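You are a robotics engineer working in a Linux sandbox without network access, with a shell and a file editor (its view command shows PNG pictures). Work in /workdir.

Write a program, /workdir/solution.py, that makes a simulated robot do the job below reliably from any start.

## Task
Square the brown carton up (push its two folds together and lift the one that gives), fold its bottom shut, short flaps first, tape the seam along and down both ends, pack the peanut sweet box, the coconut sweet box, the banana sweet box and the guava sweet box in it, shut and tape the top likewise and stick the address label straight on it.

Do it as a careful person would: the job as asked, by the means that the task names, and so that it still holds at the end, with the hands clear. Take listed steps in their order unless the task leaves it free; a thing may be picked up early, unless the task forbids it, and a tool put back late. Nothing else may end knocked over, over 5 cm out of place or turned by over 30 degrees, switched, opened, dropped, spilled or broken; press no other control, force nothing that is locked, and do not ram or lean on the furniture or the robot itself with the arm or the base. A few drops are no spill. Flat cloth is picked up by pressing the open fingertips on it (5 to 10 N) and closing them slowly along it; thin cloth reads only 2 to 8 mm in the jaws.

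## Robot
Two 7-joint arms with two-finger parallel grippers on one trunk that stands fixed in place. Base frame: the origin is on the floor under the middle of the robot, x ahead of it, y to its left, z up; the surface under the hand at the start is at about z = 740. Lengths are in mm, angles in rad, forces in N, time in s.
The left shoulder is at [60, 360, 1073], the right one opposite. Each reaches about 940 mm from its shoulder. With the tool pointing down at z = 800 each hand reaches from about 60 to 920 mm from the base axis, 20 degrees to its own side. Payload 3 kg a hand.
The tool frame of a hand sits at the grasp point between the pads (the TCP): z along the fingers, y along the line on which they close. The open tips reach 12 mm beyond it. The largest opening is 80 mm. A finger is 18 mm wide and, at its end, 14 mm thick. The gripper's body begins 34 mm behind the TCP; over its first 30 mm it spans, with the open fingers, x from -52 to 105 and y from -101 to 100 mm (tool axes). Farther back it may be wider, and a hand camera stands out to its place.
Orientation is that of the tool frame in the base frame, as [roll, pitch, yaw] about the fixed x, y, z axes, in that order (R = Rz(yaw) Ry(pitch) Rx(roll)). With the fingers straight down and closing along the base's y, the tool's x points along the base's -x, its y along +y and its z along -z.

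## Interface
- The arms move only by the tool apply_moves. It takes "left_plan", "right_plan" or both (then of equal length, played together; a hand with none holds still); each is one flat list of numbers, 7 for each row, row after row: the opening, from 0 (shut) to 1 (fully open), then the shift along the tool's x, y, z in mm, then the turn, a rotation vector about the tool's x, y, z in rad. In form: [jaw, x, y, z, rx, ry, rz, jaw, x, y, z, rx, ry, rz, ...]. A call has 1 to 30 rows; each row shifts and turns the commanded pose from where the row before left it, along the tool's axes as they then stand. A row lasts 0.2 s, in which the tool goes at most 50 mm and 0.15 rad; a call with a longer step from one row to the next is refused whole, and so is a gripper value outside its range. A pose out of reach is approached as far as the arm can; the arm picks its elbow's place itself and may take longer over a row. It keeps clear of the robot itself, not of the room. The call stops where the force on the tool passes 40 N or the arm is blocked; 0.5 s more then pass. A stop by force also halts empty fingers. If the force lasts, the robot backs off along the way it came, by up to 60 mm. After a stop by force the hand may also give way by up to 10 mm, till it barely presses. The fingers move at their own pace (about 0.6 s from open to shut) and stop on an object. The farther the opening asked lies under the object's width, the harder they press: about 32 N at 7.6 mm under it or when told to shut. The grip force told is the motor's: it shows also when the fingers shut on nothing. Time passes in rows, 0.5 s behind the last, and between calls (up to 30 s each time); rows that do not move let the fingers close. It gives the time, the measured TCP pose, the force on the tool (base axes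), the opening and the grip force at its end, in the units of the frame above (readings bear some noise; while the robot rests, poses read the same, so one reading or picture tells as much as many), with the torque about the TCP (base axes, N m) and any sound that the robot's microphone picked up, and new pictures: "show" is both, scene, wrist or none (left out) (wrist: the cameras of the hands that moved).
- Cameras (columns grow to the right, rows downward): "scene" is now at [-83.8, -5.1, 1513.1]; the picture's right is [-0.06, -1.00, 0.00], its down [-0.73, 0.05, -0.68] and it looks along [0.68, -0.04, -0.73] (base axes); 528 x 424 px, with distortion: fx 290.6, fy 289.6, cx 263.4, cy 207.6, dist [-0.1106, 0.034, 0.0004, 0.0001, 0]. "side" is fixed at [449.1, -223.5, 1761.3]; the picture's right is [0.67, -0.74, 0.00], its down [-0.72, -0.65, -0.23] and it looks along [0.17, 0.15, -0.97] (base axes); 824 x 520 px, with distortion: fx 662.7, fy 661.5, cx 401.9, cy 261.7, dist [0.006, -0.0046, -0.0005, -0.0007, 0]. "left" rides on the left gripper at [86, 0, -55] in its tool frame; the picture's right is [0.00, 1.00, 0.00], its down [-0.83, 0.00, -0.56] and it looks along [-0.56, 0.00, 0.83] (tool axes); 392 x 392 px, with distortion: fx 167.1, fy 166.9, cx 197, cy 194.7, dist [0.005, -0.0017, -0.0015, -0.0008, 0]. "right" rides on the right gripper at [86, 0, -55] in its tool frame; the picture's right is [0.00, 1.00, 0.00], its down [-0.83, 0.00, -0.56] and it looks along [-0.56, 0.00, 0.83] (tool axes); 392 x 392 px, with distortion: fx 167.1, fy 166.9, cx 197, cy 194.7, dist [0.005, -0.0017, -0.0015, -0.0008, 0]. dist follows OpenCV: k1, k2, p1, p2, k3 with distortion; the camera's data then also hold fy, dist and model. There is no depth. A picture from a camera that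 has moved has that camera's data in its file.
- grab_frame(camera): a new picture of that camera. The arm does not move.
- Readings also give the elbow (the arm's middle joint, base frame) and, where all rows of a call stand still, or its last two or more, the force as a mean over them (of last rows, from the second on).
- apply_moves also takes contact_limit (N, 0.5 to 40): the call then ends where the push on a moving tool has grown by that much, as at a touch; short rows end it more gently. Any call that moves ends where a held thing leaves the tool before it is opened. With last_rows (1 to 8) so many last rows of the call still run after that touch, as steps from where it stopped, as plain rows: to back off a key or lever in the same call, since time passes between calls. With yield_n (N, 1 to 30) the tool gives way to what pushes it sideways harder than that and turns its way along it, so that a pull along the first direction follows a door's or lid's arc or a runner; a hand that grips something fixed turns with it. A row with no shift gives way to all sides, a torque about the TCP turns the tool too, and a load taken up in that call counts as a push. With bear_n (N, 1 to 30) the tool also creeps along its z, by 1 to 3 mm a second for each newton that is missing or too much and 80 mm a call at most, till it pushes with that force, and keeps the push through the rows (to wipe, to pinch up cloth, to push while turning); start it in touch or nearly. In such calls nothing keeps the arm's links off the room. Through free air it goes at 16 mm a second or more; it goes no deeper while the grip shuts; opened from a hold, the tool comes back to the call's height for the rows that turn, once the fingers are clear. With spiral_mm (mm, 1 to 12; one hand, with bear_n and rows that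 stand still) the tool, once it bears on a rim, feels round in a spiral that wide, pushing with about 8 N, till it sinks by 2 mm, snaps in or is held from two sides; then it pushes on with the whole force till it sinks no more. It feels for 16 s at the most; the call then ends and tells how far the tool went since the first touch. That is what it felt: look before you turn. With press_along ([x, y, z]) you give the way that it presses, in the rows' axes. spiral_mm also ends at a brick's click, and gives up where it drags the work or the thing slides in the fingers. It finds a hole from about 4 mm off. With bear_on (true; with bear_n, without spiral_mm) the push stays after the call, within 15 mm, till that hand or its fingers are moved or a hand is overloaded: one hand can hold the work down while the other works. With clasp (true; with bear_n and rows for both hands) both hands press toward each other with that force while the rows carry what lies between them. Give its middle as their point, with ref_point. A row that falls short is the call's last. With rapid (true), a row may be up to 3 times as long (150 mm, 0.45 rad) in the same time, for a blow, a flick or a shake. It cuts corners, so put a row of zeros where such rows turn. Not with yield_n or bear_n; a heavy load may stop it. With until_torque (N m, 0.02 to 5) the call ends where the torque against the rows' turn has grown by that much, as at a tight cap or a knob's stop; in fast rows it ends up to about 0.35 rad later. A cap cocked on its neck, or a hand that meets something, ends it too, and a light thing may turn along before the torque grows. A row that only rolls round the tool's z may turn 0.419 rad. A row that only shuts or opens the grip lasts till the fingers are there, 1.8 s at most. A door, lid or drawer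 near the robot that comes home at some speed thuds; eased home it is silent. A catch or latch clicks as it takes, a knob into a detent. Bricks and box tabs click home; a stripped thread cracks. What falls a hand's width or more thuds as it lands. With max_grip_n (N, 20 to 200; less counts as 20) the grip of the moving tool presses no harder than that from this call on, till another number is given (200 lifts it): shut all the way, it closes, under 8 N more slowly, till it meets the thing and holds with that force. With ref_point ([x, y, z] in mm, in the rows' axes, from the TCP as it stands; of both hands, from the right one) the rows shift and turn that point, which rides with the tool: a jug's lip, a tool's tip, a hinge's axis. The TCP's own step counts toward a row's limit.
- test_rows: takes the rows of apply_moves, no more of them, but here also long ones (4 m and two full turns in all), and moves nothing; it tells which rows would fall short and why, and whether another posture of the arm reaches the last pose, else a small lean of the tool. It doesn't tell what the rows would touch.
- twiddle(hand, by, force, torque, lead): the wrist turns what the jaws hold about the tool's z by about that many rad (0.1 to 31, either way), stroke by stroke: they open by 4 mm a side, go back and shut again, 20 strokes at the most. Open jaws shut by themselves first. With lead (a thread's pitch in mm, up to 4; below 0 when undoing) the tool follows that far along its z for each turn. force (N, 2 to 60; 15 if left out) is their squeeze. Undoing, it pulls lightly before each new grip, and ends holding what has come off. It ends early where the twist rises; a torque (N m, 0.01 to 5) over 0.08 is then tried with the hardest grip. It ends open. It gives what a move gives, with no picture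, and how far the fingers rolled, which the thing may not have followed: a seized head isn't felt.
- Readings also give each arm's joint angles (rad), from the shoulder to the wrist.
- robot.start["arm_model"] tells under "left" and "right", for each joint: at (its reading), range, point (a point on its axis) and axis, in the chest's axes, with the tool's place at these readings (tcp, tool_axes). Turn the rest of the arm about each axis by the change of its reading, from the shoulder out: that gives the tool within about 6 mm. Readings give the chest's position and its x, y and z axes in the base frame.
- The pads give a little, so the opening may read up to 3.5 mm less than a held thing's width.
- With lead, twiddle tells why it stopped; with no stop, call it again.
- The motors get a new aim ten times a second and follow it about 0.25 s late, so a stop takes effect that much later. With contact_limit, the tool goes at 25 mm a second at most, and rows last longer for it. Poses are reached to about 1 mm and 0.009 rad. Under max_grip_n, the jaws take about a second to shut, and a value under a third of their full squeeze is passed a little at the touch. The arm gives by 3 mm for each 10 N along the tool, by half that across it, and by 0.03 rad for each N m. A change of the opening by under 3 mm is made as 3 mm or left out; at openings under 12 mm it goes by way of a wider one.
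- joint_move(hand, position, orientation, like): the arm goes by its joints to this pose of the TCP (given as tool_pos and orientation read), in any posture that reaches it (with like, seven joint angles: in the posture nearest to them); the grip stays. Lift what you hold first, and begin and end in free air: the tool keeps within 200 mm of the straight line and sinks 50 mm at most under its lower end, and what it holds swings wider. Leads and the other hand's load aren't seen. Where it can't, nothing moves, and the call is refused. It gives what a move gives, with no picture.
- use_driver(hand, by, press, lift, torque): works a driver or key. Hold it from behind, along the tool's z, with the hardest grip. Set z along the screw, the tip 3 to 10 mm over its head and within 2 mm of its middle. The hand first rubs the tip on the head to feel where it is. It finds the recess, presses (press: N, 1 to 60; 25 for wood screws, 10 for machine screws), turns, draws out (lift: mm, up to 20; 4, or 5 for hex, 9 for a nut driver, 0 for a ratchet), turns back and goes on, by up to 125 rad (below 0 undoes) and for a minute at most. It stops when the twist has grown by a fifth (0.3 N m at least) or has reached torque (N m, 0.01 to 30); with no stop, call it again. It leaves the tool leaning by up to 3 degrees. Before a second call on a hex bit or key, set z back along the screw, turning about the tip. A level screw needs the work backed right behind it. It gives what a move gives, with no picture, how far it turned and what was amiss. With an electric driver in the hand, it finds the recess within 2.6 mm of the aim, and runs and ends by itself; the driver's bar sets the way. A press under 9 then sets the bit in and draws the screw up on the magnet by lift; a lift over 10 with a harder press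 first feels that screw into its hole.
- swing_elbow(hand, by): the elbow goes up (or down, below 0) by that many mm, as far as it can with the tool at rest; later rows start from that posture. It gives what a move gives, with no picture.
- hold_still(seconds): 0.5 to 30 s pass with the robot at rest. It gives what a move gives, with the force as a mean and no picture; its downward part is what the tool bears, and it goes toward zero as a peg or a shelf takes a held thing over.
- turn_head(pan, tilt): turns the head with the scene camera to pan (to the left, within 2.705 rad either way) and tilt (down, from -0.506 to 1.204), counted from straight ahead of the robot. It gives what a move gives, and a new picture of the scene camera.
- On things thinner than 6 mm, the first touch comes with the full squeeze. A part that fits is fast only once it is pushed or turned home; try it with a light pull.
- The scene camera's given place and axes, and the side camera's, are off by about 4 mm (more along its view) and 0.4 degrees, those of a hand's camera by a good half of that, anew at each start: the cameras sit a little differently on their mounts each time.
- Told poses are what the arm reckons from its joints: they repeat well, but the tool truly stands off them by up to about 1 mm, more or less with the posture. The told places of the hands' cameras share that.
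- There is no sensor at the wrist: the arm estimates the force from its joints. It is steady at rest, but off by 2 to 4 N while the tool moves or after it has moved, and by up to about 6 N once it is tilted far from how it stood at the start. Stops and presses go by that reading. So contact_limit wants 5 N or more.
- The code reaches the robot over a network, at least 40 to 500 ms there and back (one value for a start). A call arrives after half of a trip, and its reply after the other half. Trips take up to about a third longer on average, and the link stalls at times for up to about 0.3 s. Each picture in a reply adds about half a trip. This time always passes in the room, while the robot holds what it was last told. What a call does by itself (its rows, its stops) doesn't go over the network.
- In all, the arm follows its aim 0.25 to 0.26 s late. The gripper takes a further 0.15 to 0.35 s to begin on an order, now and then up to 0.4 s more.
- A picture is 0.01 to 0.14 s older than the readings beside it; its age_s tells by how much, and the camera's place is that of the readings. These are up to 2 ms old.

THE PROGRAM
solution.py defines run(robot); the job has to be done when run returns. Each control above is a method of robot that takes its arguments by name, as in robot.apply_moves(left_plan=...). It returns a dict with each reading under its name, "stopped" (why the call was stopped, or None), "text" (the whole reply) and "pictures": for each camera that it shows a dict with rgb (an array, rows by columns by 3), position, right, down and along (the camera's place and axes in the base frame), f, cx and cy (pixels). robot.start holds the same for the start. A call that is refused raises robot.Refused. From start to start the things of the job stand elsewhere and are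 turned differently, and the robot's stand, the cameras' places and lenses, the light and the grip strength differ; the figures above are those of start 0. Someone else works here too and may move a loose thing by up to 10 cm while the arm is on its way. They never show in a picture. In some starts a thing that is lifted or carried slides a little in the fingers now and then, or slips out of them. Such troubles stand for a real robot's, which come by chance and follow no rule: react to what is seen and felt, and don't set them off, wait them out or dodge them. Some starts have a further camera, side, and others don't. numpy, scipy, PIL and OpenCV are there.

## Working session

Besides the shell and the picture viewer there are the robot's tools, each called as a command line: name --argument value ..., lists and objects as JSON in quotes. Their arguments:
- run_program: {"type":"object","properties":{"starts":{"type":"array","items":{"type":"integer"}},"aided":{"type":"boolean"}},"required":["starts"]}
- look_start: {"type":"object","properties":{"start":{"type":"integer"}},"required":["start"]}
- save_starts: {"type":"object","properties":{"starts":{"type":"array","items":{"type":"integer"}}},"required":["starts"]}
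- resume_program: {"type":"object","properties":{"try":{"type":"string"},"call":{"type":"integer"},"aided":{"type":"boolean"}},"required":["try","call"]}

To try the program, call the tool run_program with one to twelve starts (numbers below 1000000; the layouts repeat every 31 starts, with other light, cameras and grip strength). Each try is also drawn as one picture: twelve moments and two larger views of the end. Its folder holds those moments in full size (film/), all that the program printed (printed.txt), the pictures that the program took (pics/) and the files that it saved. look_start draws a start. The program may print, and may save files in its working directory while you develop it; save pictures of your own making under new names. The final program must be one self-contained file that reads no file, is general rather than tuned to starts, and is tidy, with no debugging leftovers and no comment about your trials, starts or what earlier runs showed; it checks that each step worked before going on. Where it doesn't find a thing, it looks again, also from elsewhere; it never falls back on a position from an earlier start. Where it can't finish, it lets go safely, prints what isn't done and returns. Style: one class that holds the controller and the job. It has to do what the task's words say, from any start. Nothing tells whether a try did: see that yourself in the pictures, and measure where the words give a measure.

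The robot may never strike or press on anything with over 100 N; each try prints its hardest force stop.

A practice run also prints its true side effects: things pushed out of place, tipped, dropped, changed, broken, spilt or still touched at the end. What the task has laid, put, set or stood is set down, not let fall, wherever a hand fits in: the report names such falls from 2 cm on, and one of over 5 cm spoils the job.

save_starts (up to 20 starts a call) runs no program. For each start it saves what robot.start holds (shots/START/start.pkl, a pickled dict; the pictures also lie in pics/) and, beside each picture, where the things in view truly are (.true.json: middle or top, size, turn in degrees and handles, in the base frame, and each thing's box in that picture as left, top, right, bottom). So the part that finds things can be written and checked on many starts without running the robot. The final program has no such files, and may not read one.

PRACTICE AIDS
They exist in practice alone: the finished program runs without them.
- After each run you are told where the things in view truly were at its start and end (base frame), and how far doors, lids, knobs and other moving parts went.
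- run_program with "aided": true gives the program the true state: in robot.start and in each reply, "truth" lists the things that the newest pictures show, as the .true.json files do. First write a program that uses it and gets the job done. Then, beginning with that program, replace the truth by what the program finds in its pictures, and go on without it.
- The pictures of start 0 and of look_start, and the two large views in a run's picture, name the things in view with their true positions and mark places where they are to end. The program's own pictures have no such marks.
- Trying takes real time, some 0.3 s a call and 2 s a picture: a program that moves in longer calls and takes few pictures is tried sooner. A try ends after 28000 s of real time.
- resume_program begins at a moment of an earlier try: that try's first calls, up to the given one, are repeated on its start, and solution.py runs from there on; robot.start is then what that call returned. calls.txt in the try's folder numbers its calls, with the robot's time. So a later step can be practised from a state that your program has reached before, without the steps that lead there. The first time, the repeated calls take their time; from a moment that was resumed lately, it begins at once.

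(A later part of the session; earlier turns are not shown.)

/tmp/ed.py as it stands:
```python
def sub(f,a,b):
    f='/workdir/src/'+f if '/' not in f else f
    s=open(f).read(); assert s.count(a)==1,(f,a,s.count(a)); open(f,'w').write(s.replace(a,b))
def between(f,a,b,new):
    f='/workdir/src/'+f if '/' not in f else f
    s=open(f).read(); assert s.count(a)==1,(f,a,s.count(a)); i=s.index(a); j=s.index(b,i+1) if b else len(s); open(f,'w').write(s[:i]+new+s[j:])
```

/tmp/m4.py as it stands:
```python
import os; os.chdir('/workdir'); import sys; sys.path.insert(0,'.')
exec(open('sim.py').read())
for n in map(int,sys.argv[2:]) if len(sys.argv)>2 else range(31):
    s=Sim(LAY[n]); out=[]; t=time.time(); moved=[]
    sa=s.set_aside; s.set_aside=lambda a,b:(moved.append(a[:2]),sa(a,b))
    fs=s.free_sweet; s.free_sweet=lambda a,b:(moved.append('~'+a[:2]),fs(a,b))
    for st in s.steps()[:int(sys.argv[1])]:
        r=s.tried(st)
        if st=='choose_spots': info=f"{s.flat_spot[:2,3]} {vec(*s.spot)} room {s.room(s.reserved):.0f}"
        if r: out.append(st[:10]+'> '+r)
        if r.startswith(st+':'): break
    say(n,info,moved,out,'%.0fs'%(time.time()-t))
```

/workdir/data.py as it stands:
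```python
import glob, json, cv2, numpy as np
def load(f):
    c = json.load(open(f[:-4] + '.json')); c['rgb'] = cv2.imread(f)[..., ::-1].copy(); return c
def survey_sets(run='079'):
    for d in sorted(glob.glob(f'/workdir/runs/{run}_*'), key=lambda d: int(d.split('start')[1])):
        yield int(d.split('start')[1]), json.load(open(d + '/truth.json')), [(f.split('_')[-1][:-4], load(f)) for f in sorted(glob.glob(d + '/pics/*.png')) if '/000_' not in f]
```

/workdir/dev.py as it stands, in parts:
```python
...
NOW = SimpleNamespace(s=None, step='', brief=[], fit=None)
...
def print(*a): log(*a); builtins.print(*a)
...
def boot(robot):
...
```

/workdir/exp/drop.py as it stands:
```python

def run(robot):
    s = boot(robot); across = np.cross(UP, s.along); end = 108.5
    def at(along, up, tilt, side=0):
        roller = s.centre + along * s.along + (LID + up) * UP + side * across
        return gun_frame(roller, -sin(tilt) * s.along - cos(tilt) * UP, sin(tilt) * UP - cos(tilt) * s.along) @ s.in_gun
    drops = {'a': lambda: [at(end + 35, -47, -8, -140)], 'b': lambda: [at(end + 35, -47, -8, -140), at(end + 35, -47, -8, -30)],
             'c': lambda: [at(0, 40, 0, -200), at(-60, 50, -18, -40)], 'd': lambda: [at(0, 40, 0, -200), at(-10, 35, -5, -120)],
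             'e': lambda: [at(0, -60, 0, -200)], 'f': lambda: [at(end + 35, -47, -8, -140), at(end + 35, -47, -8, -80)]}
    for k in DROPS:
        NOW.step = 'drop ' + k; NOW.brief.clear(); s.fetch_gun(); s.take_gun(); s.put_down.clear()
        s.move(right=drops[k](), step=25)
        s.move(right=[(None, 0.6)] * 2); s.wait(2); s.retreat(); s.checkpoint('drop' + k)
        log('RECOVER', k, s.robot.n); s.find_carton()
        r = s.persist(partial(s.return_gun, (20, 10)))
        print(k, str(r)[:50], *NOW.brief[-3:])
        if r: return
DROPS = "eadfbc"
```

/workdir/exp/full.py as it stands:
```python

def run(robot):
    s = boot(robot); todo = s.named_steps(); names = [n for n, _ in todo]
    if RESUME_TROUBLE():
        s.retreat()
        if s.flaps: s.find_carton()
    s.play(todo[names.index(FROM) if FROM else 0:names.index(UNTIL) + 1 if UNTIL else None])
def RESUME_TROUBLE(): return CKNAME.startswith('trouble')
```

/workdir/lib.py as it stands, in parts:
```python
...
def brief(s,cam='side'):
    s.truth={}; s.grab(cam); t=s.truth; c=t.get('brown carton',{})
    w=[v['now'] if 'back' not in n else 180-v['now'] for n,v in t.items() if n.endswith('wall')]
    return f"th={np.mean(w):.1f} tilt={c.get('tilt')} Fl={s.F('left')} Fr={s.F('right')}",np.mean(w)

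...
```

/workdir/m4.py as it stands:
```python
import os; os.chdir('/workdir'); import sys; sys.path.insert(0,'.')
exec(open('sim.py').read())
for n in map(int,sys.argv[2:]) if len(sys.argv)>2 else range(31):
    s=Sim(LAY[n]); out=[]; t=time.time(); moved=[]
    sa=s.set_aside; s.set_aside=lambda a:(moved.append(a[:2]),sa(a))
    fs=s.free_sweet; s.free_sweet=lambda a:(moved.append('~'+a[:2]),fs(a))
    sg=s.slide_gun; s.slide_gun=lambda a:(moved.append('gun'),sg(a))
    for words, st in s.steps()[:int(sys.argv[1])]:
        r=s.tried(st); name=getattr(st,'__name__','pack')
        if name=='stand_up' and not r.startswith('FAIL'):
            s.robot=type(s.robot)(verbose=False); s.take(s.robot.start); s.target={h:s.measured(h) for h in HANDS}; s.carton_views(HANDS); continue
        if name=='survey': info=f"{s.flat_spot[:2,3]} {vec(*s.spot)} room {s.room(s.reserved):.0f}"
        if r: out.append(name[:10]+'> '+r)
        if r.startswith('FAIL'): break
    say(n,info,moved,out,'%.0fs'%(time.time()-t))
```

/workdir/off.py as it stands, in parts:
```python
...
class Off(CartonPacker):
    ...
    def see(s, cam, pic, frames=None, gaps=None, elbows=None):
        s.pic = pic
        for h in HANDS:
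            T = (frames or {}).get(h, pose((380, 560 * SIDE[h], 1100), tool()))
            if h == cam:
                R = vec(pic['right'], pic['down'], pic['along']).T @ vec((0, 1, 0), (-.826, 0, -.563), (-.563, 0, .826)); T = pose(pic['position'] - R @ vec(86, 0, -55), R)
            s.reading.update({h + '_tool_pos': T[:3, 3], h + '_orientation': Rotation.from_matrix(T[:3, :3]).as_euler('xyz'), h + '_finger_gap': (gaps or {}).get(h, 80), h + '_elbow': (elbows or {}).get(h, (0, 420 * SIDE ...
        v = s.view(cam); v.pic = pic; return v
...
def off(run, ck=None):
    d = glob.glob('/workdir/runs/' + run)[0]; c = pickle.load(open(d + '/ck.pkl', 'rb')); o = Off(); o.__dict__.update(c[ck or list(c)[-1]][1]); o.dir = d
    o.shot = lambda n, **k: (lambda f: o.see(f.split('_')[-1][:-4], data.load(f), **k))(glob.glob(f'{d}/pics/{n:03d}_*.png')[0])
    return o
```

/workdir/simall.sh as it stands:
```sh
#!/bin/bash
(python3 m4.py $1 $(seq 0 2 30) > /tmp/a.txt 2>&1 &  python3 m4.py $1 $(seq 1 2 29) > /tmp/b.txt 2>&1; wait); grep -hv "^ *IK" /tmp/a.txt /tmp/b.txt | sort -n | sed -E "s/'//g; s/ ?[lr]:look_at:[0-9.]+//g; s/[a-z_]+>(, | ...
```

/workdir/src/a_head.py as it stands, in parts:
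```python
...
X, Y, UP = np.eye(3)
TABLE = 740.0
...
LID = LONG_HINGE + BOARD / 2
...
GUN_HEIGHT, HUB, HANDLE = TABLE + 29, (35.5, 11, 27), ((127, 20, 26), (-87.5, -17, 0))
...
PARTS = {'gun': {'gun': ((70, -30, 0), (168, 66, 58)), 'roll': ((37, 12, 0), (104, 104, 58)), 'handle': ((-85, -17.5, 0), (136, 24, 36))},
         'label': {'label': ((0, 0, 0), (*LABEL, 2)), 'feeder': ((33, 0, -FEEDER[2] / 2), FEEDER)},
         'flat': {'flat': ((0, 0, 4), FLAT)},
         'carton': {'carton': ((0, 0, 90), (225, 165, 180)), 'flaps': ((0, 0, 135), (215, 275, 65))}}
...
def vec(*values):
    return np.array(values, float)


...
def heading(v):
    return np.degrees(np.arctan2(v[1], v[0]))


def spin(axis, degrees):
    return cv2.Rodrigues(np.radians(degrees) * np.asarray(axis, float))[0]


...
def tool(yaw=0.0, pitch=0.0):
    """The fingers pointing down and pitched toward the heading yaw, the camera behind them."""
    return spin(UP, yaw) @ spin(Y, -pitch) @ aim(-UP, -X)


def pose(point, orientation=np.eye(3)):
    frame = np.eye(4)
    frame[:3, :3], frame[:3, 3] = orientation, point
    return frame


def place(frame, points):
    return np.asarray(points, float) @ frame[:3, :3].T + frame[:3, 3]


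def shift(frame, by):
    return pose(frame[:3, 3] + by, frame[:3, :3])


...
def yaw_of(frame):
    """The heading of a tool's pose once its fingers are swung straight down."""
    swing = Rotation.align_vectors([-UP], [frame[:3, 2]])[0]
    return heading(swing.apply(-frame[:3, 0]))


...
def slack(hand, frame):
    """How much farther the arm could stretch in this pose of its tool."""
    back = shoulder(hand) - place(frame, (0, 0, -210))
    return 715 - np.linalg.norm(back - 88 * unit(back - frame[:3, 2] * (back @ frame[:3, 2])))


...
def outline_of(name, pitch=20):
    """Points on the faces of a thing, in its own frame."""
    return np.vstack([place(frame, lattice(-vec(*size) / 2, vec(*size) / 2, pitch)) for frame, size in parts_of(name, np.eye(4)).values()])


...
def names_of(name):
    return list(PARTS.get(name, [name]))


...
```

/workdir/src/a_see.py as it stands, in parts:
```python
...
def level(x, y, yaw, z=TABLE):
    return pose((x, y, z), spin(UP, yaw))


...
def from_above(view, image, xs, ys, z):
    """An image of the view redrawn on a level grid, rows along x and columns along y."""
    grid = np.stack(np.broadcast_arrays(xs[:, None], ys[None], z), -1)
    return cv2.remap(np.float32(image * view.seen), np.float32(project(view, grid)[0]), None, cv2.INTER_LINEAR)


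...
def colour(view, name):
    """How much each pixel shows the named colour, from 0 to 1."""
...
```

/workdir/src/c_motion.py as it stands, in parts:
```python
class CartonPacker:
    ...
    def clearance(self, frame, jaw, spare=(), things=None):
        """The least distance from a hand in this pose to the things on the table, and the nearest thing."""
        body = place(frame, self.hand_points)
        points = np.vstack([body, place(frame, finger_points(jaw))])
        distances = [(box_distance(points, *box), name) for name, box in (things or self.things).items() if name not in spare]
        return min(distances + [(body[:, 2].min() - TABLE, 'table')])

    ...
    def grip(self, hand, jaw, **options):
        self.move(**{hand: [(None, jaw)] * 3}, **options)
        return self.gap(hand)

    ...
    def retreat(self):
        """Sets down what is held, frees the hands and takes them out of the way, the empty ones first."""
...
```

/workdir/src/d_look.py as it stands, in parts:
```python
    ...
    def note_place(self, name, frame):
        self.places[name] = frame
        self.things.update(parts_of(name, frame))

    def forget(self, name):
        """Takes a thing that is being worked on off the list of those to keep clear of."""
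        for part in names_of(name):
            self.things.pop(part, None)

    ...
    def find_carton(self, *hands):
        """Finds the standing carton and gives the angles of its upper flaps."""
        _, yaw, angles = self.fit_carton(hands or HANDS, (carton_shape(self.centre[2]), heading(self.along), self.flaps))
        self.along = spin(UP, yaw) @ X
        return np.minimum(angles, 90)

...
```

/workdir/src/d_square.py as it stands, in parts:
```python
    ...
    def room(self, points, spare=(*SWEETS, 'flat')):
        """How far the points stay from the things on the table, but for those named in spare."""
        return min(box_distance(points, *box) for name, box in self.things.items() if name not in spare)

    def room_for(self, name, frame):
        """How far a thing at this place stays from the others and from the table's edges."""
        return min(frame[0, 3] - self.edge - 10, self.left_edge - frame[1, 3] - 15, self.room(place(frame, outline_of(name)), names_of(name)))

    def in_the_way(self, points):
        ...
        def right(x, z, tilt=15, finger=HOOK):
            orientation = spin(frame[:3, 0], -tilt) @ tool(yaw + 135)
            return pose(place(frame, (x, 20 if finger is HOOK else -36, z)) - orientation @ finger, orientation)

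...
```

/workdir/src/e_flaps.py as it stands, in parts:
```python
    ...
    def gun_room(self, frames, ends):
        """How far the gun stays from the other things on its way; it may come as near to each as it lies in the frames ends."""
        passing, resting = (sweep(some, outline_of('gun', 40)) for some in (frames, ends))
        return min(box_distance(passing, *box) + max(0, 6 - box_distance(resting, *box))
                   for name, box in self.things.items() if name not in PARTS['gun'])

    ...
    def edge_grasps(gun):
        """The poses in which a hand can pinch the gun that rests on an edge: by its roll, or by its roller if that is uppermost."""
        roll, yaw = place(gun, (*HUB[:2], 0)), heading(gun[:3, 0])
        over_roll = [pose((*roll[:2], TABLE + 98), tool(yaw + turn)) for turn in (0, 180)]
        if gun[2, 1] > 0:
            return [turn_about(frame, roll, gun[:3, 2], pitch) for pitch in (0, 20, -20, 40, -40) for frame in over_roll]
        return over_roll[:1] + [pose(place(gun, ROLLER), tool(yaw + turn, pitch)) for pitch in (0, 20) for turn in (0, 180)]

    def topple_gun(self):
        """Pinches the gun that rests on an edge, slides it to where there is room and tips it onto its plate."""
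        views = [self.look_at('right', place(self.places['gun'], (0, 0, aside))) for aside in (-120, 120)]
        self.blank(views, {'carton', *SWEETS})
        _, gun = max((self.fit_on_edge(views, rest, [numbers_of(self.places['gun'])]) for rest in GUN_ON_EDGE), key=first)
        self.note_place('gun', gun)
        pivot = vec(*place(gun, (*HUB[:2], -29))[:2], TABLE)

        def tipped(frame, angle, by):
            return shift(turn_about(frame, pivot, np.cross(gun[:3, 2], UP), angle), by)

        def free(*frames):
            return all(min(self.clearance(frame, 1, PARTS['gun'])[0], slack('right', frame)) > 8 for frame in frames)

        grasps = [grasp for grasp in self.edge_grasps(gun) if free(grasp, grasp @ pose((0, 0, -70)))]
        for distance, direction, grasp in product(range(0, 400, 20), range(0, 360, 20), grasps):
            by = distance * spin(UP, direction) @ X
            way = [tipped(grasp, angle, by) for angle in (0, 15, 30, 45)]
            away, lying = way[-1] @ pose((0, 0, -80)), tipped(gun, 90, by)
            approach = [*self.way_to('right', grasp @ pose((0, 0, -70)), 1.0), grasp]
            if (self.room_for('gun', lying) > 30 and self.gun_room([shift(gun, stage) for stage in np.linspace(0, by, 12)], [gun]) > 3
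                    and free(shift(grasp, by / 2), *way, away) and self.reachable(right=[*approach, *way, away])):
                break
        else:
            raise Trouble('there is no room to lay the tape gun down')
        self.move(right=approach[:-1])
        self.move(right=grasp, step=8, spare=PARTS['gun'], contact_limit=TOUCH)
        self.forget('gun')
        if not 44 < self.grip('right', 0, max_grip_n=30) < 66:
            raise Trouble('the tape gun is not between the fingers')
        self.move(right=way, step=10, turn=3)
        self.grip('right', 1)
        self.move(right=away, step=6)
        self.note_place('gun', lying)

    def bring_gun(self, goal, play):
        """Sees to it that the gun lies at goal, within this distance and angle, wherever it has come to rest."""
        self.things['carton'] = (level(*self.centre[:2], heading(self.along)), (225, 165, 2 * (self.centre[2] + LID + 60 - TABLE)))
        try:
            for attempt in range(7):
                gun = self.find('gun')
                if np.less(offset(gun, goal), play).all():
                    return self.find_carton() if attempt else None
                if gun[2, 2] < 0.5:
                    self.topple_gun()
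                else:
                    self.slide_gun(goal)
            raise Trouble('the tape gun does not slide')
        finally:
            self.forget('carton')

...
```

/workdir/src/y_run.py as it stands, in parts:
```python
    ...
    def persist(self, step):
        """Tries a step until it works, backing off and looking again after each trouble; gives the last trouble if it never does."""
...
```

```bash
cd /workdir; grep -n "room_for\|left_edge" src/*.py | cut -c1-170; cat > /tmp/edges.py <<'EOF'
exec(open('/workdir/off.py').read())
import pickle
seen=pickle.load(open('/tmp/layouts.pkl','rb'))
tiles=[]
for L in sorted(seen):
    d,st=seen[L]; o=off(d.split('/')[-1],'square_up')
    f=sorted(glob.glob(d+'/pics/0*_scene.png'))[2]
    v=o.see('scene',data.load(f))
    xs,ys=o.edge+np.arange(40,400,8.),np.arange(-1300,-400,4.)
    t=from_above(v,colour(v,'table'),xs,ys,TABLE).sum(0); n=from_above(v,np.ones_like(v.light),xs,ys,TABLE).sum(0)
    p=t/np.maximum(n,1)
    i=np.argmax(np.convolve(p,[1]*10+[-1]*10,'valid'))+10
    print(L,'right',ys[i],'left',o.left_edge,'width',o.left_edge-ys[i],'gun',o.gun_home[1,3].round(),'gap',(o.gun_home[1,3]-ys[i]).round(),end=' | ')
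EOF
python3 /tmp/edges.py
```

```text
src/c_motion.py:16:        self.edge = self.left_edge = self.back = 500.0
src/d_look.py:79:        self.left_edge = ys[step(from_above(view, table, xs, ys, TABLE).mean(0))]
src/d_square.py:8:    def room_for(self, name, frame):
src/d_square.py:10:        return min(frame[0, 3] - self.edge - 10, self.left_edge - frame[1, 3] - 15, self.room(place(frame, outline_of(name)), names_of(name)))
src/d_square.py:93:        room, free = self.room_for(name, thing) - 1, ease(touch) - 1
src/d_square.py:96:            if (all(self.room_for(name, shift(thing, by)) > min(room, margin - 4) and ease(shift(touch, by), [0]) > min(free, margin - 6)
src/e_flaps.py:163:            if (self.room_for('gun', lying) > 30 and self.gun_room([shift(gun, stage) for stage in np.linspace(0, by, 12)], [gun]) > 3
src/g_pack.py:60:                  for y in np.arange(-150, self.left_edge - 65, 25) for yaw in (0, -45, -90, -135)]
src/g_pack.py:65:                if self.room_for(name, frame) > gap and min(self.grasp(name, frame, [pitch]).room, self.later_room(name, frame)) > gap / 2:
0 right -952.0 left 392.0 width 1344.0 gun -604.0 gap 348.0 | 1 right -1008.0 left 336.0 width 1344.0 gun -668.0 gap 340.0 | 2 right -912.0 left 436.0 width 1348.0 gun -567.0 gap 345.0 | 3 right -992.0 left 344.0 width 1336.0 gun -651.0 gap 341.0 | 4 right -788.0 left 556.0 width 1344.0 gun -459.0 gap 329.0 | 5 right -1000.0 left 340.0 width 1340.0 gun -670.0 gap 330.0 | 6 right -1148.0 left 484.0 width 1632.0 gun -541.0 gap 607.0 | 7 right -884.0 left 444.0 width 1328.0 gun -564.0 gap 320.0 | 8 right -632.0 left 352.0 width 984.0 gun -690.0 gap -58.0 | 9 right -852.0 left 484.0 width 1336.0 gun -452.0 gap 400.0 | 10 right -784.0 left 536.0 width 1320.0 gun -469.0 gap 315.0 | 12 right -848.0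 left 496.0 width 1344.0 gun -562.0 gap 286.0 | 13 right -992.0 left 340.0 width 1332.0 gun -689.0 gap 303.0 | 14 right -992.0 left 352.0 width 1344.0 gun -611.0 gap 381.0 | 15 right -616.0 left 344.0 width 960.0 gun -646.0 gap -30.0 | 16 right -1168.0 left 340.0 width 1508.0 gun -630.0 gap 538.0 | 17 right -944.0 left 392.0 width 1336.0 gun -615.0 gap 329.0 | 18 right -1240.0 left 376.0 width 1616.0 gun -620.0 gap 620.0 | 19 right -968.0 left 376.0 width 1344.0 gun -550.0 gap 418.0 | 20 right -684.0 left 340.0 width 1024.0 gun -671.0 gap 13.0 | 21 right -960.0 left 388.0 width 1348.0 gun -630.0 gap 330.0 | 22 right -888.0 left 440.0 width 1328.0 gun -565.0 gap 323.0 | 23 right -912.0 left 436.0 width 1348.0 gun -603.0 gap 309.0 | 24 right -856.0 left 484.0 width 1340.0 gun -485.0 gap 371.0 | 25 right -892.0 left 448.0 width 1340.0 gun -575.0 gap 317.0 | 26 right -956.0 left 384.0 width 1340.0 gun -595.0 gap 361.0 | 27 right -944.0 left 392.0 width 1336.0 gun -646.0 gap 298.0 | 28 right -1232.0 left 520.0 width 1752.0 gun -467.0 gap 765.0 | 29 right -848.0 left 492.0 width 1340.0 gun -508.0 gap 340.0 | 30 right -960.0 left 392.0 width 1352.0 gun -634.0 gap 326.0 | 
```

```bash
cd /workdir && python3 - <<'EOF'
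exec(open('/tmp/ed.py').read())
sub('src/d_square.py','''        """How far a thing at this place stays from the others and from the table's edges."""
        return min(frame[0, 3] - self.edge - 10, self.left_edge - frame[1, 3] - 15, self.room(place(frame, outline_of(name)), names_of(name)))
''','''        """How far a thing at this place stays from the others, from jutting over the table's edges and from straying far to the right."""
        points = place(frame, outline_of(name))
        (front, right, _), left = points.min(0), points[:, 1].max()
        return min(front - self.edge + 25, self.left_edge - left + 25, right - self.gun_home[1, 3] + 280, self.room(points, names_of(name)))
''')
sub('src/e_flaps.py','''            if (self.room_for('gun', lying) > 30 and self.gun_room([shift(gun, stage) for stage in np.linspace(0, by, 12)], [gun]) > 3
''','''            if (all(self.room_for('gun', frame) > 35 for frame in (lying, shift(gun, by)))
                    and self.gun_room([shift(gun, stage) for stage in np.linspace(0, by, 12)], [gun]) > 3
''')
EOF
./mk exp/drop.py 122_start359 return_gun
```

```text
try 122_start359 call 375 ['375 666.8 s grab_frame\n']
```

resume_program --try "122_start359" --call 375 --aided true

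```text
start 359: the program ran to its end; ended at 1023 s after 251 calls; force stops 0; side effects: none; picture: runs/126_start359/film.png
truly, at the start (base frame, mm): brown carton middle [668.0, -228.0, 742.0], turned -99.0 degrees; peanut sweet box middle [759.0, 198.0, 759.0], turned -154.0 degrees; brown carton inside top [624.0, -221.0, 818.0], turned -99.0 degrees; coconut sweet box middle [548.0, 120.0, 757.0], turned -39.0 degrees; banana sweet box middle [626.0, 13.0, 755.0], turned 144.0 degrees; guava sweet box middle [549.0, 215.0, 758.0], turned -170.0 degrees; address label middle [813.0, 60.0, 815.0], turned -90.0 degrees; brown carton back bottom flap middle [556.0, -362.0, 751.0], turned to 0.0 degrees (shut 90.0, open 0.0); brown carton back wall middle [644.0, -376.0, 751.0], turned to 178.0 degrees (shut 90.0, open 0.0); brown carton front bottom flap middle [580.0, -214.0, 742.0], turned to 0.0 degrees (shut 90.0, open 0.0); brown carton left bottom flap middle [589.0, -185.0, 748.0], turned to 0.0 degrees (shut 90.0, open 0.0); brown carton left wall middle [673.0, -198.0, 748.0], turned to 2.0 degrees (shut 90.0, open 0.0); brown carton back top flap middle [732.0, -390.0, 751.0], turned to 0.0 degrees (shut 90.0, open 0.0); brown carton front top flap middle [755.0, -242.0, 742.0], turned to 0.0 degrees (shut 90.0, open 0.0); brown carton left top flap middle [756.0, -212.0, 748.0], turned to 0.0 degrees (shut 90.0, open 0.0); red tape gun middle [714.0, -616.0, 769.0], turned 10.0 degrees
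truly, at the end (base frame, mm): brown carton middle [583.0, -101.0, 866.0], turned -180.0 degrees; peanut sweet box middle [747.0, 223.0, 759.0], turned 91.0 degrees; brown carton inside top [583.0, -178.0, 911.0], turned -180.0 degrees; coconut sweet box middle [548.0, 120.0, 757.0], turned -39.0 degrees; banana sweet box middle [673.0, 75.0, 755.0], turned 135.0 degrees; guava sweet box middle [549.0, 215.0, 758.0], turned -170.0 degrees; address label middle [813.0, 60.0, 815.0], turned -90.0 degrees; red tape gun middle [644.0, -362.0, 789.0], turned -177.0 degrees; brown carton back wall middle [583.0, -255.0, 866.0], turned to 90.2 degrees (shut 90.0, open 0.0); brown carton back bottom flap middle [583.0, -216.0, 917.0], turned to 90.3 degrees (shut 90.0, open 0.0); brown carton right bottom flap middle [514.0, -178.0, 913.0], turned to 90.0 degrees (shut 90.0, open 0.0); brown carton right wall middle [476.0, -178.0, 866.0], turned to 89.8 degrees (shut 90.0, open 0.0); brown carton back top flap middle [583.0, -254.0, 778.0], turned to 1.3 degrees (shut 90.0, open 0.0); brown carton left bottom flap middle [652.0, -178.0, 913.0], turned to 90.0 degrees (shut 90.0, open 0.0); brown carton front bottom flap middle [583.0, -139.0, 917.0], turned to 90.3 degrees (shut 90.0, open 0.0); brown carton right top flap middle [476.0, -178.0, 782.0], turned to 0.0 degrees (shut 90.0, open 0.0)
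truly, parts that move: brown carton back bottom flap turns from 90 (shut) to 0 (open) degrees: 0 at the start, 0 to 90.3 on the way, 90.3 at the end; brown carton back wall turns from 90 (shut) to 0 (open) degrees: 178 at the start, 90.2 to 178 on the way, 90.2 at the end; brown carton front bottom flap turns from 90 (shut) to 0 (open) degrees: 0 at the start, 0 to 90.3 on the way, 90.3 at the end; brown carton left bottom flap turns from 90 (shut) to 0 (open) degrees: 0 at the start, 0 to 90 on the way, 90 at the end; brown carton left wall turns from 90 (shut) to 0 (open) degrees: 2 at the start, 2 to 89.8 on the way, 89.8 at the end; brown carton back top flap turns from 90 (shut) to 0 (open) degrees: 0 at the start, 0 to 1.3 on the way, 1.3 at the end; brown carton front top flap turns from 90 (shut) to 0 (open) degrees: 0 at the start, 0 to 0.9 on the way, 0.9 at the end; brown carton left top flap turns from 90 (shut) to 0 (open) degrees: 0 at the start, 0 to 0 on the way, 0 at the end
e there is no room to lay the tape gun down [drop e #545 topple_gun:1277 there is no room to lay the tape gun down] [drop e #576 topple_gun:1277 there is no room to lay the tape gun down] [drop e #608 topple_gun:1277 there is no room to lay the tape gun down]
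```

```bash
cd /workdir; cat > /tmp/top.py <<'EOF'
exec(open('/workdir/off.py').read())
o=off('126_start359','trouble1'); s=o
gun=s.places['gun']; print(gun[:3,3], gun[:3,:3].round(2).tolist(), list(s.things), s.edge, s.back)
s.things['carton']=(level(*s.centre[:2], heading(s.along)), (225,165,2*(s.centre[2]+LID+60-TABLE)))
for g in s.edge_grasps(gun):
    print(g[:3,3], round(yaw_of(g)), [ (round(s.clearance(f,1,PARTS['gun'])[0]), s.clearance(f,1,PARTS['gun'])[1], round(slack('right',f))) for f in (g, g@pose((0,0,-70)))])
EOF
python3 /tmp/top.py
```

```text
[ 644.648 -363.092  789.5  ] [[-0.93, -0.37, 0.04], [-0.04, -0.02, -1.0], [0.37, -0.93, 0.0]] ['poster', 'label', 'feeder', 'coconut', 'guava', 'banana', 'peanut', 'carton', 'gun', 'roll', 'handle'] 488.0 996.0
[ 607.626 -364.596  838.   ] -178 [(-2, 'carton', 255), (-2, 'carton', 253)]
[ 531.693 -367.682  887.858] -178 [(1, 'carton', 330), (13, 'carton', 320)]
[ 531.693 -367.682  887.858] 2 [(1, 'carton', 330), (13, 'carton', 320)]
[ 531.693 -367.682  887.858] -178 [(0, 'carton', 252), (0, 'carton', 218)]
[ 531.693 -367.682  887.858] 2 [(2, 'carton', 397), (5, 'carton', 418)]
```

```bash
cd /workdir && python3 - <<'EOF'
exec(open('/tmp/ed.py').read())
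f='src/e_flaps.py'
sub(f,'''        """Pinches the gun that rests on an edge, slides it to where there is room and tips it onto its plate."""
''','''        """Pinches the gun that rests on an edge, slides it to where there is room and tips it onto its plate.

        Where no hand fits over its roll, it is only slid clear by its tail.
        """
''')
sub(f,'''        grasps = [grasp for grasp in self.edge_grasps(gun) if free(grasp, grasp @ pose((0, 0, -70)))]
        for distance, direction, grasp in product(range(0, 400, 20), range(0, 360, 20), grasps):
            by = distance * spin(UP, direction) @ X
            way = [tipped(grasp, angle, by) for angle in (0, 15, 30, 45)]
''','''        def usable(grasps):
            return [grasp for grasp in grasps if free(grasp, grasp @ pose((0, 0, -70)))]

        grasps, tail = usable(self.edge_grasps(gun)), vec(*place(gun, (-135, HANDLE[1][1], 0))[:2], TABLE + 20)
        by_tail = usable(pose(tail, tool(heading(gun[:3, 0]) + turn, pitch)) for turn, pitch in ((0, 0), (0, 15), (0, -20), (180, -20)))
        for distance, direction, grasp in product(range(0 if grasps else 60, 400, 20), range(0, 360, 20), grasps or by_tail):
            by = distance * spin(UP, direction) @ X
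            way = [tipped(grasp, angle, by) for angle in ((0, 15, 30, 45) if grasps else (0,))]
''')
sub(f,'''            if (all(self.room_for('gun', frame) > 35 for frame in (lying, shift(gun, by)))
''','''            if (all(self.room_for('gun', frame) > 35 for frame in (lying, shift(gun, by))) and usable(self.edge_grasps(shift(gun, by)))
''')
sub(f,'''        if not 44 < self.grip('right', 0, max_grip_n=30) < 66:
''','''        if not (44 if grasps else 19) < self.grip('right', 0, max_grip_n=30) < 66:
''')
sub(f,'''        self.note_place('gun', lying)
''','''        self.note_place('gun', lying if grasps else shift(gun, by))
''')
sub(f,'''            for attempt in range(7):
''','''            for attempt in range(8):
''')
EOF
./mk exp/drop.py 122_start359 return_gun
```

```text
try 122_start359 call 375 ['375 666.8 s grab_frame\n']
```

resume_program --try "122_start359" --call 375 --aided true

```text
start 359: the program ran to its end; ended at 1670 s after 627 calls; force stops 0; side effects: none; picture: runs/127_start359/film.png
truly, at the start (base frame, mm): brown carton middle [668.0, -228.0, 742.0], turned -99.0 degrees; peanut sweet box middle [759.0, 198.0, 759.0], turned -154.0 degrees; brown carton inside top [624.0, -221.0, 818.0], turned -99.0 degrees; coconut sweet box middle [548.0, 120.0, 757.0], turned -39.0 degrees; banana sweet box middle [626.0, 13.0, 755.0], turned 144.0 degrees; guava sweet box middle [549.0, 215.0, 758.0], turned -170.0 degrees; address label middle [813.0, 60.0, 815.0], turned -90.0 degrees; brown carton back bottom flap middle [556.0, -362.0, 751.0], turned to 0.0 degrees (shut 90.0, open 0.0); brown carton back wall middle [644.0, -376.0, 751.0], turned to 178.0 degrees (shut 90.0, open 0.0); brown carton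 front bottom flap middle [580.0, -214.0, 742.0], turned to 0.0 degrees (shut 90.0, open 0.0); brown carton left bottom flap middle [589.0, -185.0, 748.0], turned to 0.0 degrees (shut 90.0, open 0.0); brown carton left wall middle [673.0, -198.0, 748.0], turned to 2.0 degrees (shut 90.0, open 0.0); brown carton back top flap middle [732.0, -390.0, 751.0], turned to 0.0 degrees (shut 90.0, open 0.0); brown carton front top flap middle [755.0, -242.0, 742.0], turned to 0.0 degrees (shut 90.0, open 0.0); brown carton left top flap middle [756.0, -212.0, 748.0], turned to 0.0 degrees (shut 90.0, open 0.0); red tape gun middle [714.0, -616.0, 769.0], turned 10.0 degrees
truly, at the end (base frame, mm): brown carton middle [583.0, -101.0, 866.0], turned -180.0 degrees; peanut sweet box middle [747.0, 223.0, 759.0], turned 91.0 degrees; brown carton inside top [583.0, -178.0, 911.0], turned -180.0 degrees; coconut sweet box middle [548.0, 120.0, 757.0], turned -39.0 degrees; banana sweet box middle [673.0, 75.0, 755.0], turned 135.0 degrees; guava sweet box middle [549.0, 215.0, 758.0], turned -170.0 degrees; address label middle [813.0, 60.0, 815.0], turned -90.0 degrees; brown carton back wall middle [583.0, -255.0, 866.0], turned to 90.2 degrees (shut 90.0, open 0.0); brown carton back bottom flap middle [583.0, -216.0, 917.0], turned to 90.3 degrees (shut 90.0, open 0.0); brown carton right bottom flap middle [514.0, -178.0, 913.0], turned to 90.0 degrees (shut 90.0, open 0.0); brown carton right wall middle [476.0, -178.0, 866.0], turned to 89.8 degrees (shut 90.0, open 0.0); brown carton back top flap middle [583.0, -254.0, 778.0], turned to 1.3 degrees (shut 90.0, open 0.0); brown carton left bottom flap middle [652.0, -178.0, 913.0], turned to 90.0 degrees (shut 90.0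, open 0.0); brown carton front bottom flap middle [583.0, -139.0, 917.0], turned to 90.3 degrees (shut 90.0, open 0.0); brown carton right top flap middle [476.0, -178.0, 782.0], turned to 0.0 degrees (shut 90.0, open 0.0)
truly, parts that move: brown carton back bottom flap turns from 90 (shut) to 0 (open) degrees: 0 at the start, 0 to 90.3 on the way, 90.3 at the end; brown carton back wall turns from 90 (shut) to 0 (open) degrees: 178 at the start, 90.2 to 178 on the way, 90.2 at the end; brown carton front bottom flap turns from 90 (shut) to 0 (open) degrees: 0 at the start, 0 to 90.3 on the way, 90.3 at the end; brown carton left bottom flap turns from 90 (shut) to 0 (open) degrees: 0 at the start, 0 to 90 on the way, 90 at the end; brown carton left wall turns from 90 (shut) to 0 (open) degrees: 2 at the start, 2 to 89.8 on the way, 89.8 at the end; brown carton back top flap turns from 90 (shut) to 0 (open) degrees: 0 at the start, 0 to 1.3 on the way, 1.3 at the end; brown carton front top flap turns from 90 (shut) to 0 (open) degrees: 0 at the start, 0 to 0.9 on the way, 0.9 at the end; brown carton left top flap turns from 90 (shut) to 0 (open) degrees: 0 at the start, 0 to 0 on the way, 0 at the end
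e None
a not found: gun [drop a #820 search:767 not found: gun] [drop a #902 search:767 not found: gun] [drop a #984 search:767 not found: gun]
```

```bash
cd /workdir; sed -n '/RECOVER e/,$p' runs/127_start359/out.txt | grep -E "MOVED|RECOVER|see gun" | cut -c1-130 | head -30; python3 - <<'EOF'
from PIL import Image
Image.open('runs/127_start359/film/'+sorted(__import__('os').listdir('runs/127_start359/film'))[-1]).save('/tmp/a.png')
EOF
```

```text
RECOVER e 431
  #438 see gun False 0.97 [ 716.3 -620.5] 10.2 err [  76.3 -247.5] 11.2
  #442 see gun False 0.35 [ 716.3 -620.5] 10.2 err [  76.3 -247.5] 11.2
  #444 see gun False 0.32 [ 716.3 -620.5] 10.2 err [  76.3 -247.5] 11.2
  #446 see gun False 0.36 [ 716.3 -620.5] 10.2 err [  76.3 -247.5] 11.2
  #452 see gun False 0.00 [ 716.3 -620.5] 10.2 err [  76.3 -247.5] 11.2
  #458 see gun False 0.00 [ 716.3 -620.5] 10.2 err [  76.3 -247.5] 11.2
  #464 see gun False 0.00 [ 716.3 -620.5] 10.2 err [  76.3 -247.5] 11.2
  #470 see gun True 0.74 [ 648.6 -295.4] 129.3 err [ 8.6 77.6] 40.3
  #473 see gun True 0.63 [ 638.8 -375. ] 179.2 err [-1.2 -2. ] 0.2
  #476 see gun True 0.96 [ 638.4 -373.7] 179.0 err [-1.6 -0.7] 0.0
  MOVED red tape gun [ 640. -377.  789.]@855.8 -> [ 678. -570.  795.]@863.3 yaw 170.0 tilt 66
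  MOVED red tape gun [ 678. -570.  795.]@863.3 -> [ 679. -548.  795.]@866.4 yaw 163.0 tilt 45
  MOVED red tape gun [ 680. -542.  789.]@869.0 -> [ 684. -508.  769.]@873.4 yaw 160.0 tilt 0
  #502 see gun True 0.94 [ 682.8 -507.2] 159.7 err [-1.2  0.8] -0.3
  MOVED red tape gun [ 684. -508.  769.]@902.5 -> [ 701. -576.  769.]@910.2 yaw 70.0 tilt 0
  MOVED red tape gun [ 701. -576.  769.]@910.2 -> [ 713. -620.  769.]@915.7 yaw 10.0 tilt 0
  #524 see gun True 0.92 [ 712.6 -622.4] 10.4 err [ 0.6 -2.4] 0.4
  #538 see gun True 0.92 [ 712.8 -622.5] 10.3 err [ 0.8 -2.5] 0.3
  MOVED red tape gun [ 758. -318. 1020.]@994.0 -> [ 919. -405.  792.]@996.4 yaw 152.0 tilt 144
  MOVED red tape gun [ 919. -405.  792.]@996.4 -> [ 862. -484.  767.]@999.5 yaw 154.0 tilt 175
RECOVER a 590
  #597 see gun False 0.01 [ 712.8 -622.5] 10.3 err [-148.2 -127.5] 37.3
  #601 see gun False 0.16 [ 712.8 -622.5] 10.3 err [-148.2 -127.5] 37.3
  #603 see gun False 0.18 [ 712.8 -622.5] 10.3 err [-148.2 -127.5] 37.3
  #605 see gun False 0.15 [ 712.8 -622.5] 10.3 err [-148.2 -127.5] 37.3
  #611 see gun False 0.00 [ 712.8 -622.5] 10.3 err [-148.2 -127.5] 37.3
  #617 see gun False 0.00 [ 712.8 -622.5] 10.3 err [-148.2 -127.5] 37.3
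  #623 see gun False 0.17 [ 712.8 -622.5] 10.3 err [-148.2 -127.5] 37.3
  #629 see gun False 0.42 [ 712.8 -622.5] 10.3 err [-148.2 -127.5] 37.3
```

View /tmp/a.png

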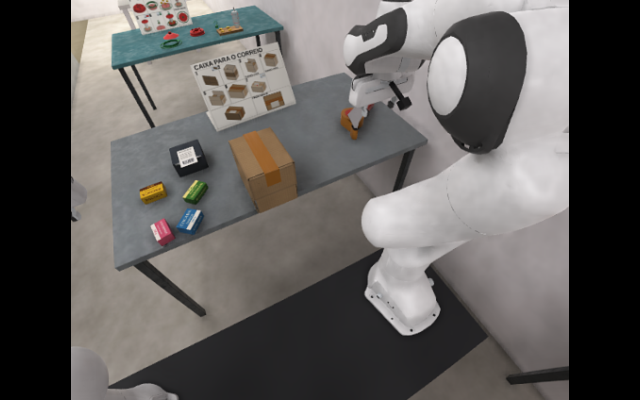

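```bash
cd /workdir; cat > exp/back.py <<'EOF'

def run(robot):
    s = boot(robot); s.forget('carton'); s.retreat(); s.find_carton()
    print(s.persist(partial(s.return_gun, (20, 10))), *NOW.brief[-3:])
EOF
./mk exp/back.py 126_start359 trouble1
```

```text
try 126_start359 call 482 ['482 837.3 s grab_frame\n']
```

resume_program --try "126_start359" --call 482 --aided true

```text
start 359: the program ran to its end; ended at 1046 s after 121 calls; force stops 0; side effects: none; picture: runs/128_start359/film.png
truly, at the start (base frame, mm): brown carton middle [668.0, -228.0, 742.0], turned -99.0 degrees; peanut sweet box middle [759.0, 198.0, 759.0], turned -154.0 degrees; brown carton inside top [624.0, -221.0, 818.0], turned -99.0 degrees; coconut sweet box middle [548.0, 120.0, 757.0], turned -39.0 degrees; banana sweet box middle [626.0, 13.0, 755.0], turned 144.0 degrees; guava sweet box middle [549.0, 215.0, 758.0], turned -170.0 degrees; address label middle [813.0, 60.0, 815.0], turned -90.0 degrees; brown carton back bottom flap middle [556.0, -362.0, 751.0], turned to 0.0 degrees (shut 90.0, open 0.0); brown carton back wall middle [644.0, -376.0, 751.0], turned to 178.0 degrees (shut 90.0, open 0.0); brown carton front bottom flap middle [580.0, -214.0, 742.0], turned to 0.0 degrees (shut 90.0, open 0.0); brown carton left bottom flap middle [589.0, -185.0, 748.0], turned to 0.0 degrees (shut 90.0, open 0.0); brown carton left wall middle [673.0, -198.0, 748.0], turned to 2.0 degrees (shut 90.0, open 0.0); brown carton back top flap middle [732.0, -390.0, 751.0], turned to 0.0 degrees (shut 90.0, open 0.0); brown carton front top flap middle [755.0, -242.0, 742.0], turned to 0.0 degrees (shut 90.0, open 0.0); brown carton left top flap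 middle [756.0, -212.0, 748.0], turned to 0.0 degrees (shut 90.0, open 0.0); red tape gun middle [714.0, -616.0, 769.0], turned 10.0 degrees
truly, at the end (base frame, mm): brown carton middle [585.0, -100.0, 866.0], turned 180.0 degrees; peanut sweet box middle [747.0, 223.0, 759.0], turned 91.0 degrees; brown carton inside top [584.0, -176.0, 911.0], turned 180.0 degrees; coconut sweet box middle [548.0, 120.0, 757.0], turned -39.0 degrees; banana sweet box middle [673.0, 75.0, 755.0], turned 135.0 degrees; guava sweet box middle [549.0, 215.0, 758.0], turned -170.0 degrees; address label middle [813.0, 60.0, 815.0], turned -90.0 degrees; brown carton front bottom flap middle [584.0, -138.0, 917.0], turned to 90.3 degrees (shut 90.0, open 0.0); brown carton right bottom flap middle [515.0, -176.0, 913.0], turned to 90.0 degrees (shut 90.0, open 0.0); brown carton left bottom flap middle [653.0, -177.0, 913.0], turned to 90.0 degrees (shut 90.0, open 0.0); brown carton back bottom flap middle [584.0, -215.0, 917.0], turned to 90.3 degrees (shut 90.0, open 0.0); brown carton right wall middle [477.0, -176.0, 866.0], turned to 89.8 degrees (shut 90.0, open 0.0); brown carton back wall middle [584.0, -253.0, 866.0], turned to 90.2 degrees (shut 90.0, open 0.0); brown carton left wall middle [691.0, -177.0, 866.0], turned to 89.8 degrees (shut 90.0, open 0.0); brown carton front top flap middle [585.0, -100.0, 778.0], turned to 0.9 degrees (shut 90.0, open 0.0); brown carton right top flap middle [477.0, -176.0, 782.0], turned to 0.0 degrees (shut 90.0, open 0.0)
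truly, parts that move: brown carton back bottom flap turns from 90 (shut) to 0 (open) degrees: 0 at the start, 0 to 90.3 on the way, 90.3 at the end; brown carton back wall turns from 90 (shut) to 0 (open) degrees: 178 at the start, 90.2 to 178 on the way, 90.2 at the end; brown carton front bottom flap turns from 90 (shut) to 0 (open) degrees: 0 at the start, 0 to 90.3 on the way, 90.3 at the end; brown carton left bottom flap turns from 90 (shut) to 0 (open) degrees: 0 at the start, 0 to 90 on the way, 90 at the end; brown carton left wall turns from 90 (shut) to 0 (open) degrees: 2 at the start, 2 to 89.8 on the way, 89.8 at the end; brown carton back top flap turns from 90 (shut) to 0 (open) degrees: 0 at the start, 0 to 1.3 on the way, 1 at the end; brown carton front top flap turns from 90 (shut) to 0 (open) degrees: 0 at the start, 0 to 0.9 on the way, 0.9 at the end; brown carton left top flap turns from 90 (shut) to 0 (open) degrees: 0 at the start, 0 to 0 on the way, 0 at the end
None [ #575 look_at:744 out of reach: right hand would fall short: row 8, 9, 10, 11, 12, 13, 14, 15]
```

```bash
cd /workdir; grep -E "MOVED|see gun|TROUBLE" runs/128_start359/out.txt | cut -c1-130 | head -30; grep topple runs/128_start359/moves.txt | cut -c1-110
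```

```text
  #507 see gun True 0.96 [ 643.  -363.3] -177.2 err [-1.  -1.3] -0.2
  MOVED red tape gun [ 644. -363.  789.]@896.3 -> [ 668. -502.  789.]@900.8 yaw -177.0 tilt 90
  #533 see gun True 0.95 [ 667.7 -503.4] -177.1 err [-0.3 -1.4] -0.1
  MOVED red tape gun [ 667. -504.  789.]@944.7 -> [ 648. -541.  791.]@951.0 yaw 166.0 tilt 46
  MOVED red tape gun [ 648. -535.  789.]@953.5 -> [ 646. -512.  769.]@957.8 yaw 168.0 tilt 0
  #555 see gun True 0.96 [ 645.5 -512.5] 167.3 err [-0.5 -0.5] -0.7
  MOVED red tape gun [ 646. -512.  769.]@983.4 -> [ 684. -572.  769.]@991.0 yaw 80.0 tilt 0
  MOVED red tape gun [ 684. -572.  769.]@991.0 -> [ 715. -620.  769.]@997.5 yaw 10.0 tilt 0
TROUBLE 575 look_at:744<find:774 out of reach: right hand would fall short: row 8, 9, 10, 11, 12, 13, 14, 15, 16, 17, 18, 19, 20, 
  #599 see gun True 0.93 [ 715.3 -621.8] 10.5 err [ 0.3 -1.8] 0.5
509 t=871 look_at:744<topple_gun:1257 r[ 652 -241 1066] F[-0.1 -0.4 -2.4] g79.9 
512 t=875 look_at:744<topple_gun:1257 r[ 664 -487 1065] F[-0.5  0.4 -2.9] g79.9 
518 t=888 topple_gun:1285<bring_gun:1304 r[ 776 -358  828] F[-1.4  0.3 -1.6] g79.9 
520 t=893 topple_gun:1286<bring_gun:1304 r[ 776 -357  759] F[-0.3 -1.  -1.9] g79.9 
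522 t=896 topple_gun:1288<bring_gun:1304 r[ 776 -357  758] F[-0.5 -0.9 -2. ] g34.0 
524 t=901 topple_gun:1290<bring_gun:1304 r[ 800 -496  758] F[ 0.7 -0.4 -2.6] g34.0 
526 t=904 topple_gun:1291<bring_gun:1304 r[ 800 -495  758] F[ 0.   0.  -2.2] g79.9 
528 t=908 topple_gun:1292<bring_gun:1304 r[ 800 -495  838] F[-0.1  0.4 -2.7] g79.9 
535 t=923 look_at:744<topple_gun:1257 r[ 677 -383 1065] F[-0.2 -1.5 -1.9] g79.9 
538 t=927 look_at:744<topple_gun:1257 r[ 687 -629 1064] F[ 0.6  0.2 -2. ] g79.9 
542 t=937 topple_gun:1285<bring_gun:1304 r[ 530 -510  952] F[ 0.1 -1.4 -1. ] g79.9 
544 t=942 topple_gun:1286<bring_gun:1304 r[ 554 -509  885] F[-0.7 -0.2 -0.5] g79.9 
546 t=945 topple_gun:1288<bring_gun:1304 r[ 554 -508  885] F[-1.  -0.7 -0.3] g55.9 
548 t=951 topple_gun:1290<bring_gun:1304 r[ 535 -475  862] F[-0.6  1.  -1.8] g55.9 
550 t=954 topple_gun:1291<bring_gun:1304 r[ 534 -474  863] F[-1.2  2.2 -2.3] g79.9 
552 t=958 topple_gun:1292<bring_gun:1304 r[ 505 -423  915] F[-0.4  1.9 -1. ] g79.9 
```

```bash
cd /workdir; ./mk exp/full.py && (timeout 400 ./simall.sh 22 2>&1 | grep -E "FAIL|Error" | head -5); ./mk final && cp solution.py v/final_129.py && wc -l solution.py && (python3 -m pyflakes solution.py 2>/dev/null; awk 'length>155' solution.py | wc -l; grep -n -E "open\(|pickle|truth|TODO" solution.py; grep -n "print(" solution.py); diff v/final_115.py solution.py | grep -c '^[<>]'
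```

```text
1752 solution.py
0
171:def footprint(frame, length, width):
875:            points = np.vstack([footprint(level(x, y, 0), 240, 190), footprint(level(x, y, 0), 190, 250), *palms])
886:            points = np.vstack([footprint(shift(flat, -10 * Y), 440, 260), *[low(frame) for _, frame in poses],
887:                                *[footprint(level(*at, 0), 260, 240) for a, b in zip(stops, stops[1:]) for at in np.linspace(a, b, 3)]])
956:            swept = np.vstack([self.reserved, *[footprint(frame, 370, 260) for frame in way[2::2]]])
957:            self.needed = np.vstack([swept, footprint(flat, 370, 260)])
1606:        self.needed = footprint(self.things['carton'][0], 260, 300)
1708:            print(f'The label sits askew by {abs(skew):.0f} degrees.')
1748:        print('Not done: ' + ', '.join(undone) if undone else 'The carton is packed, taped and labelled.')
48
```

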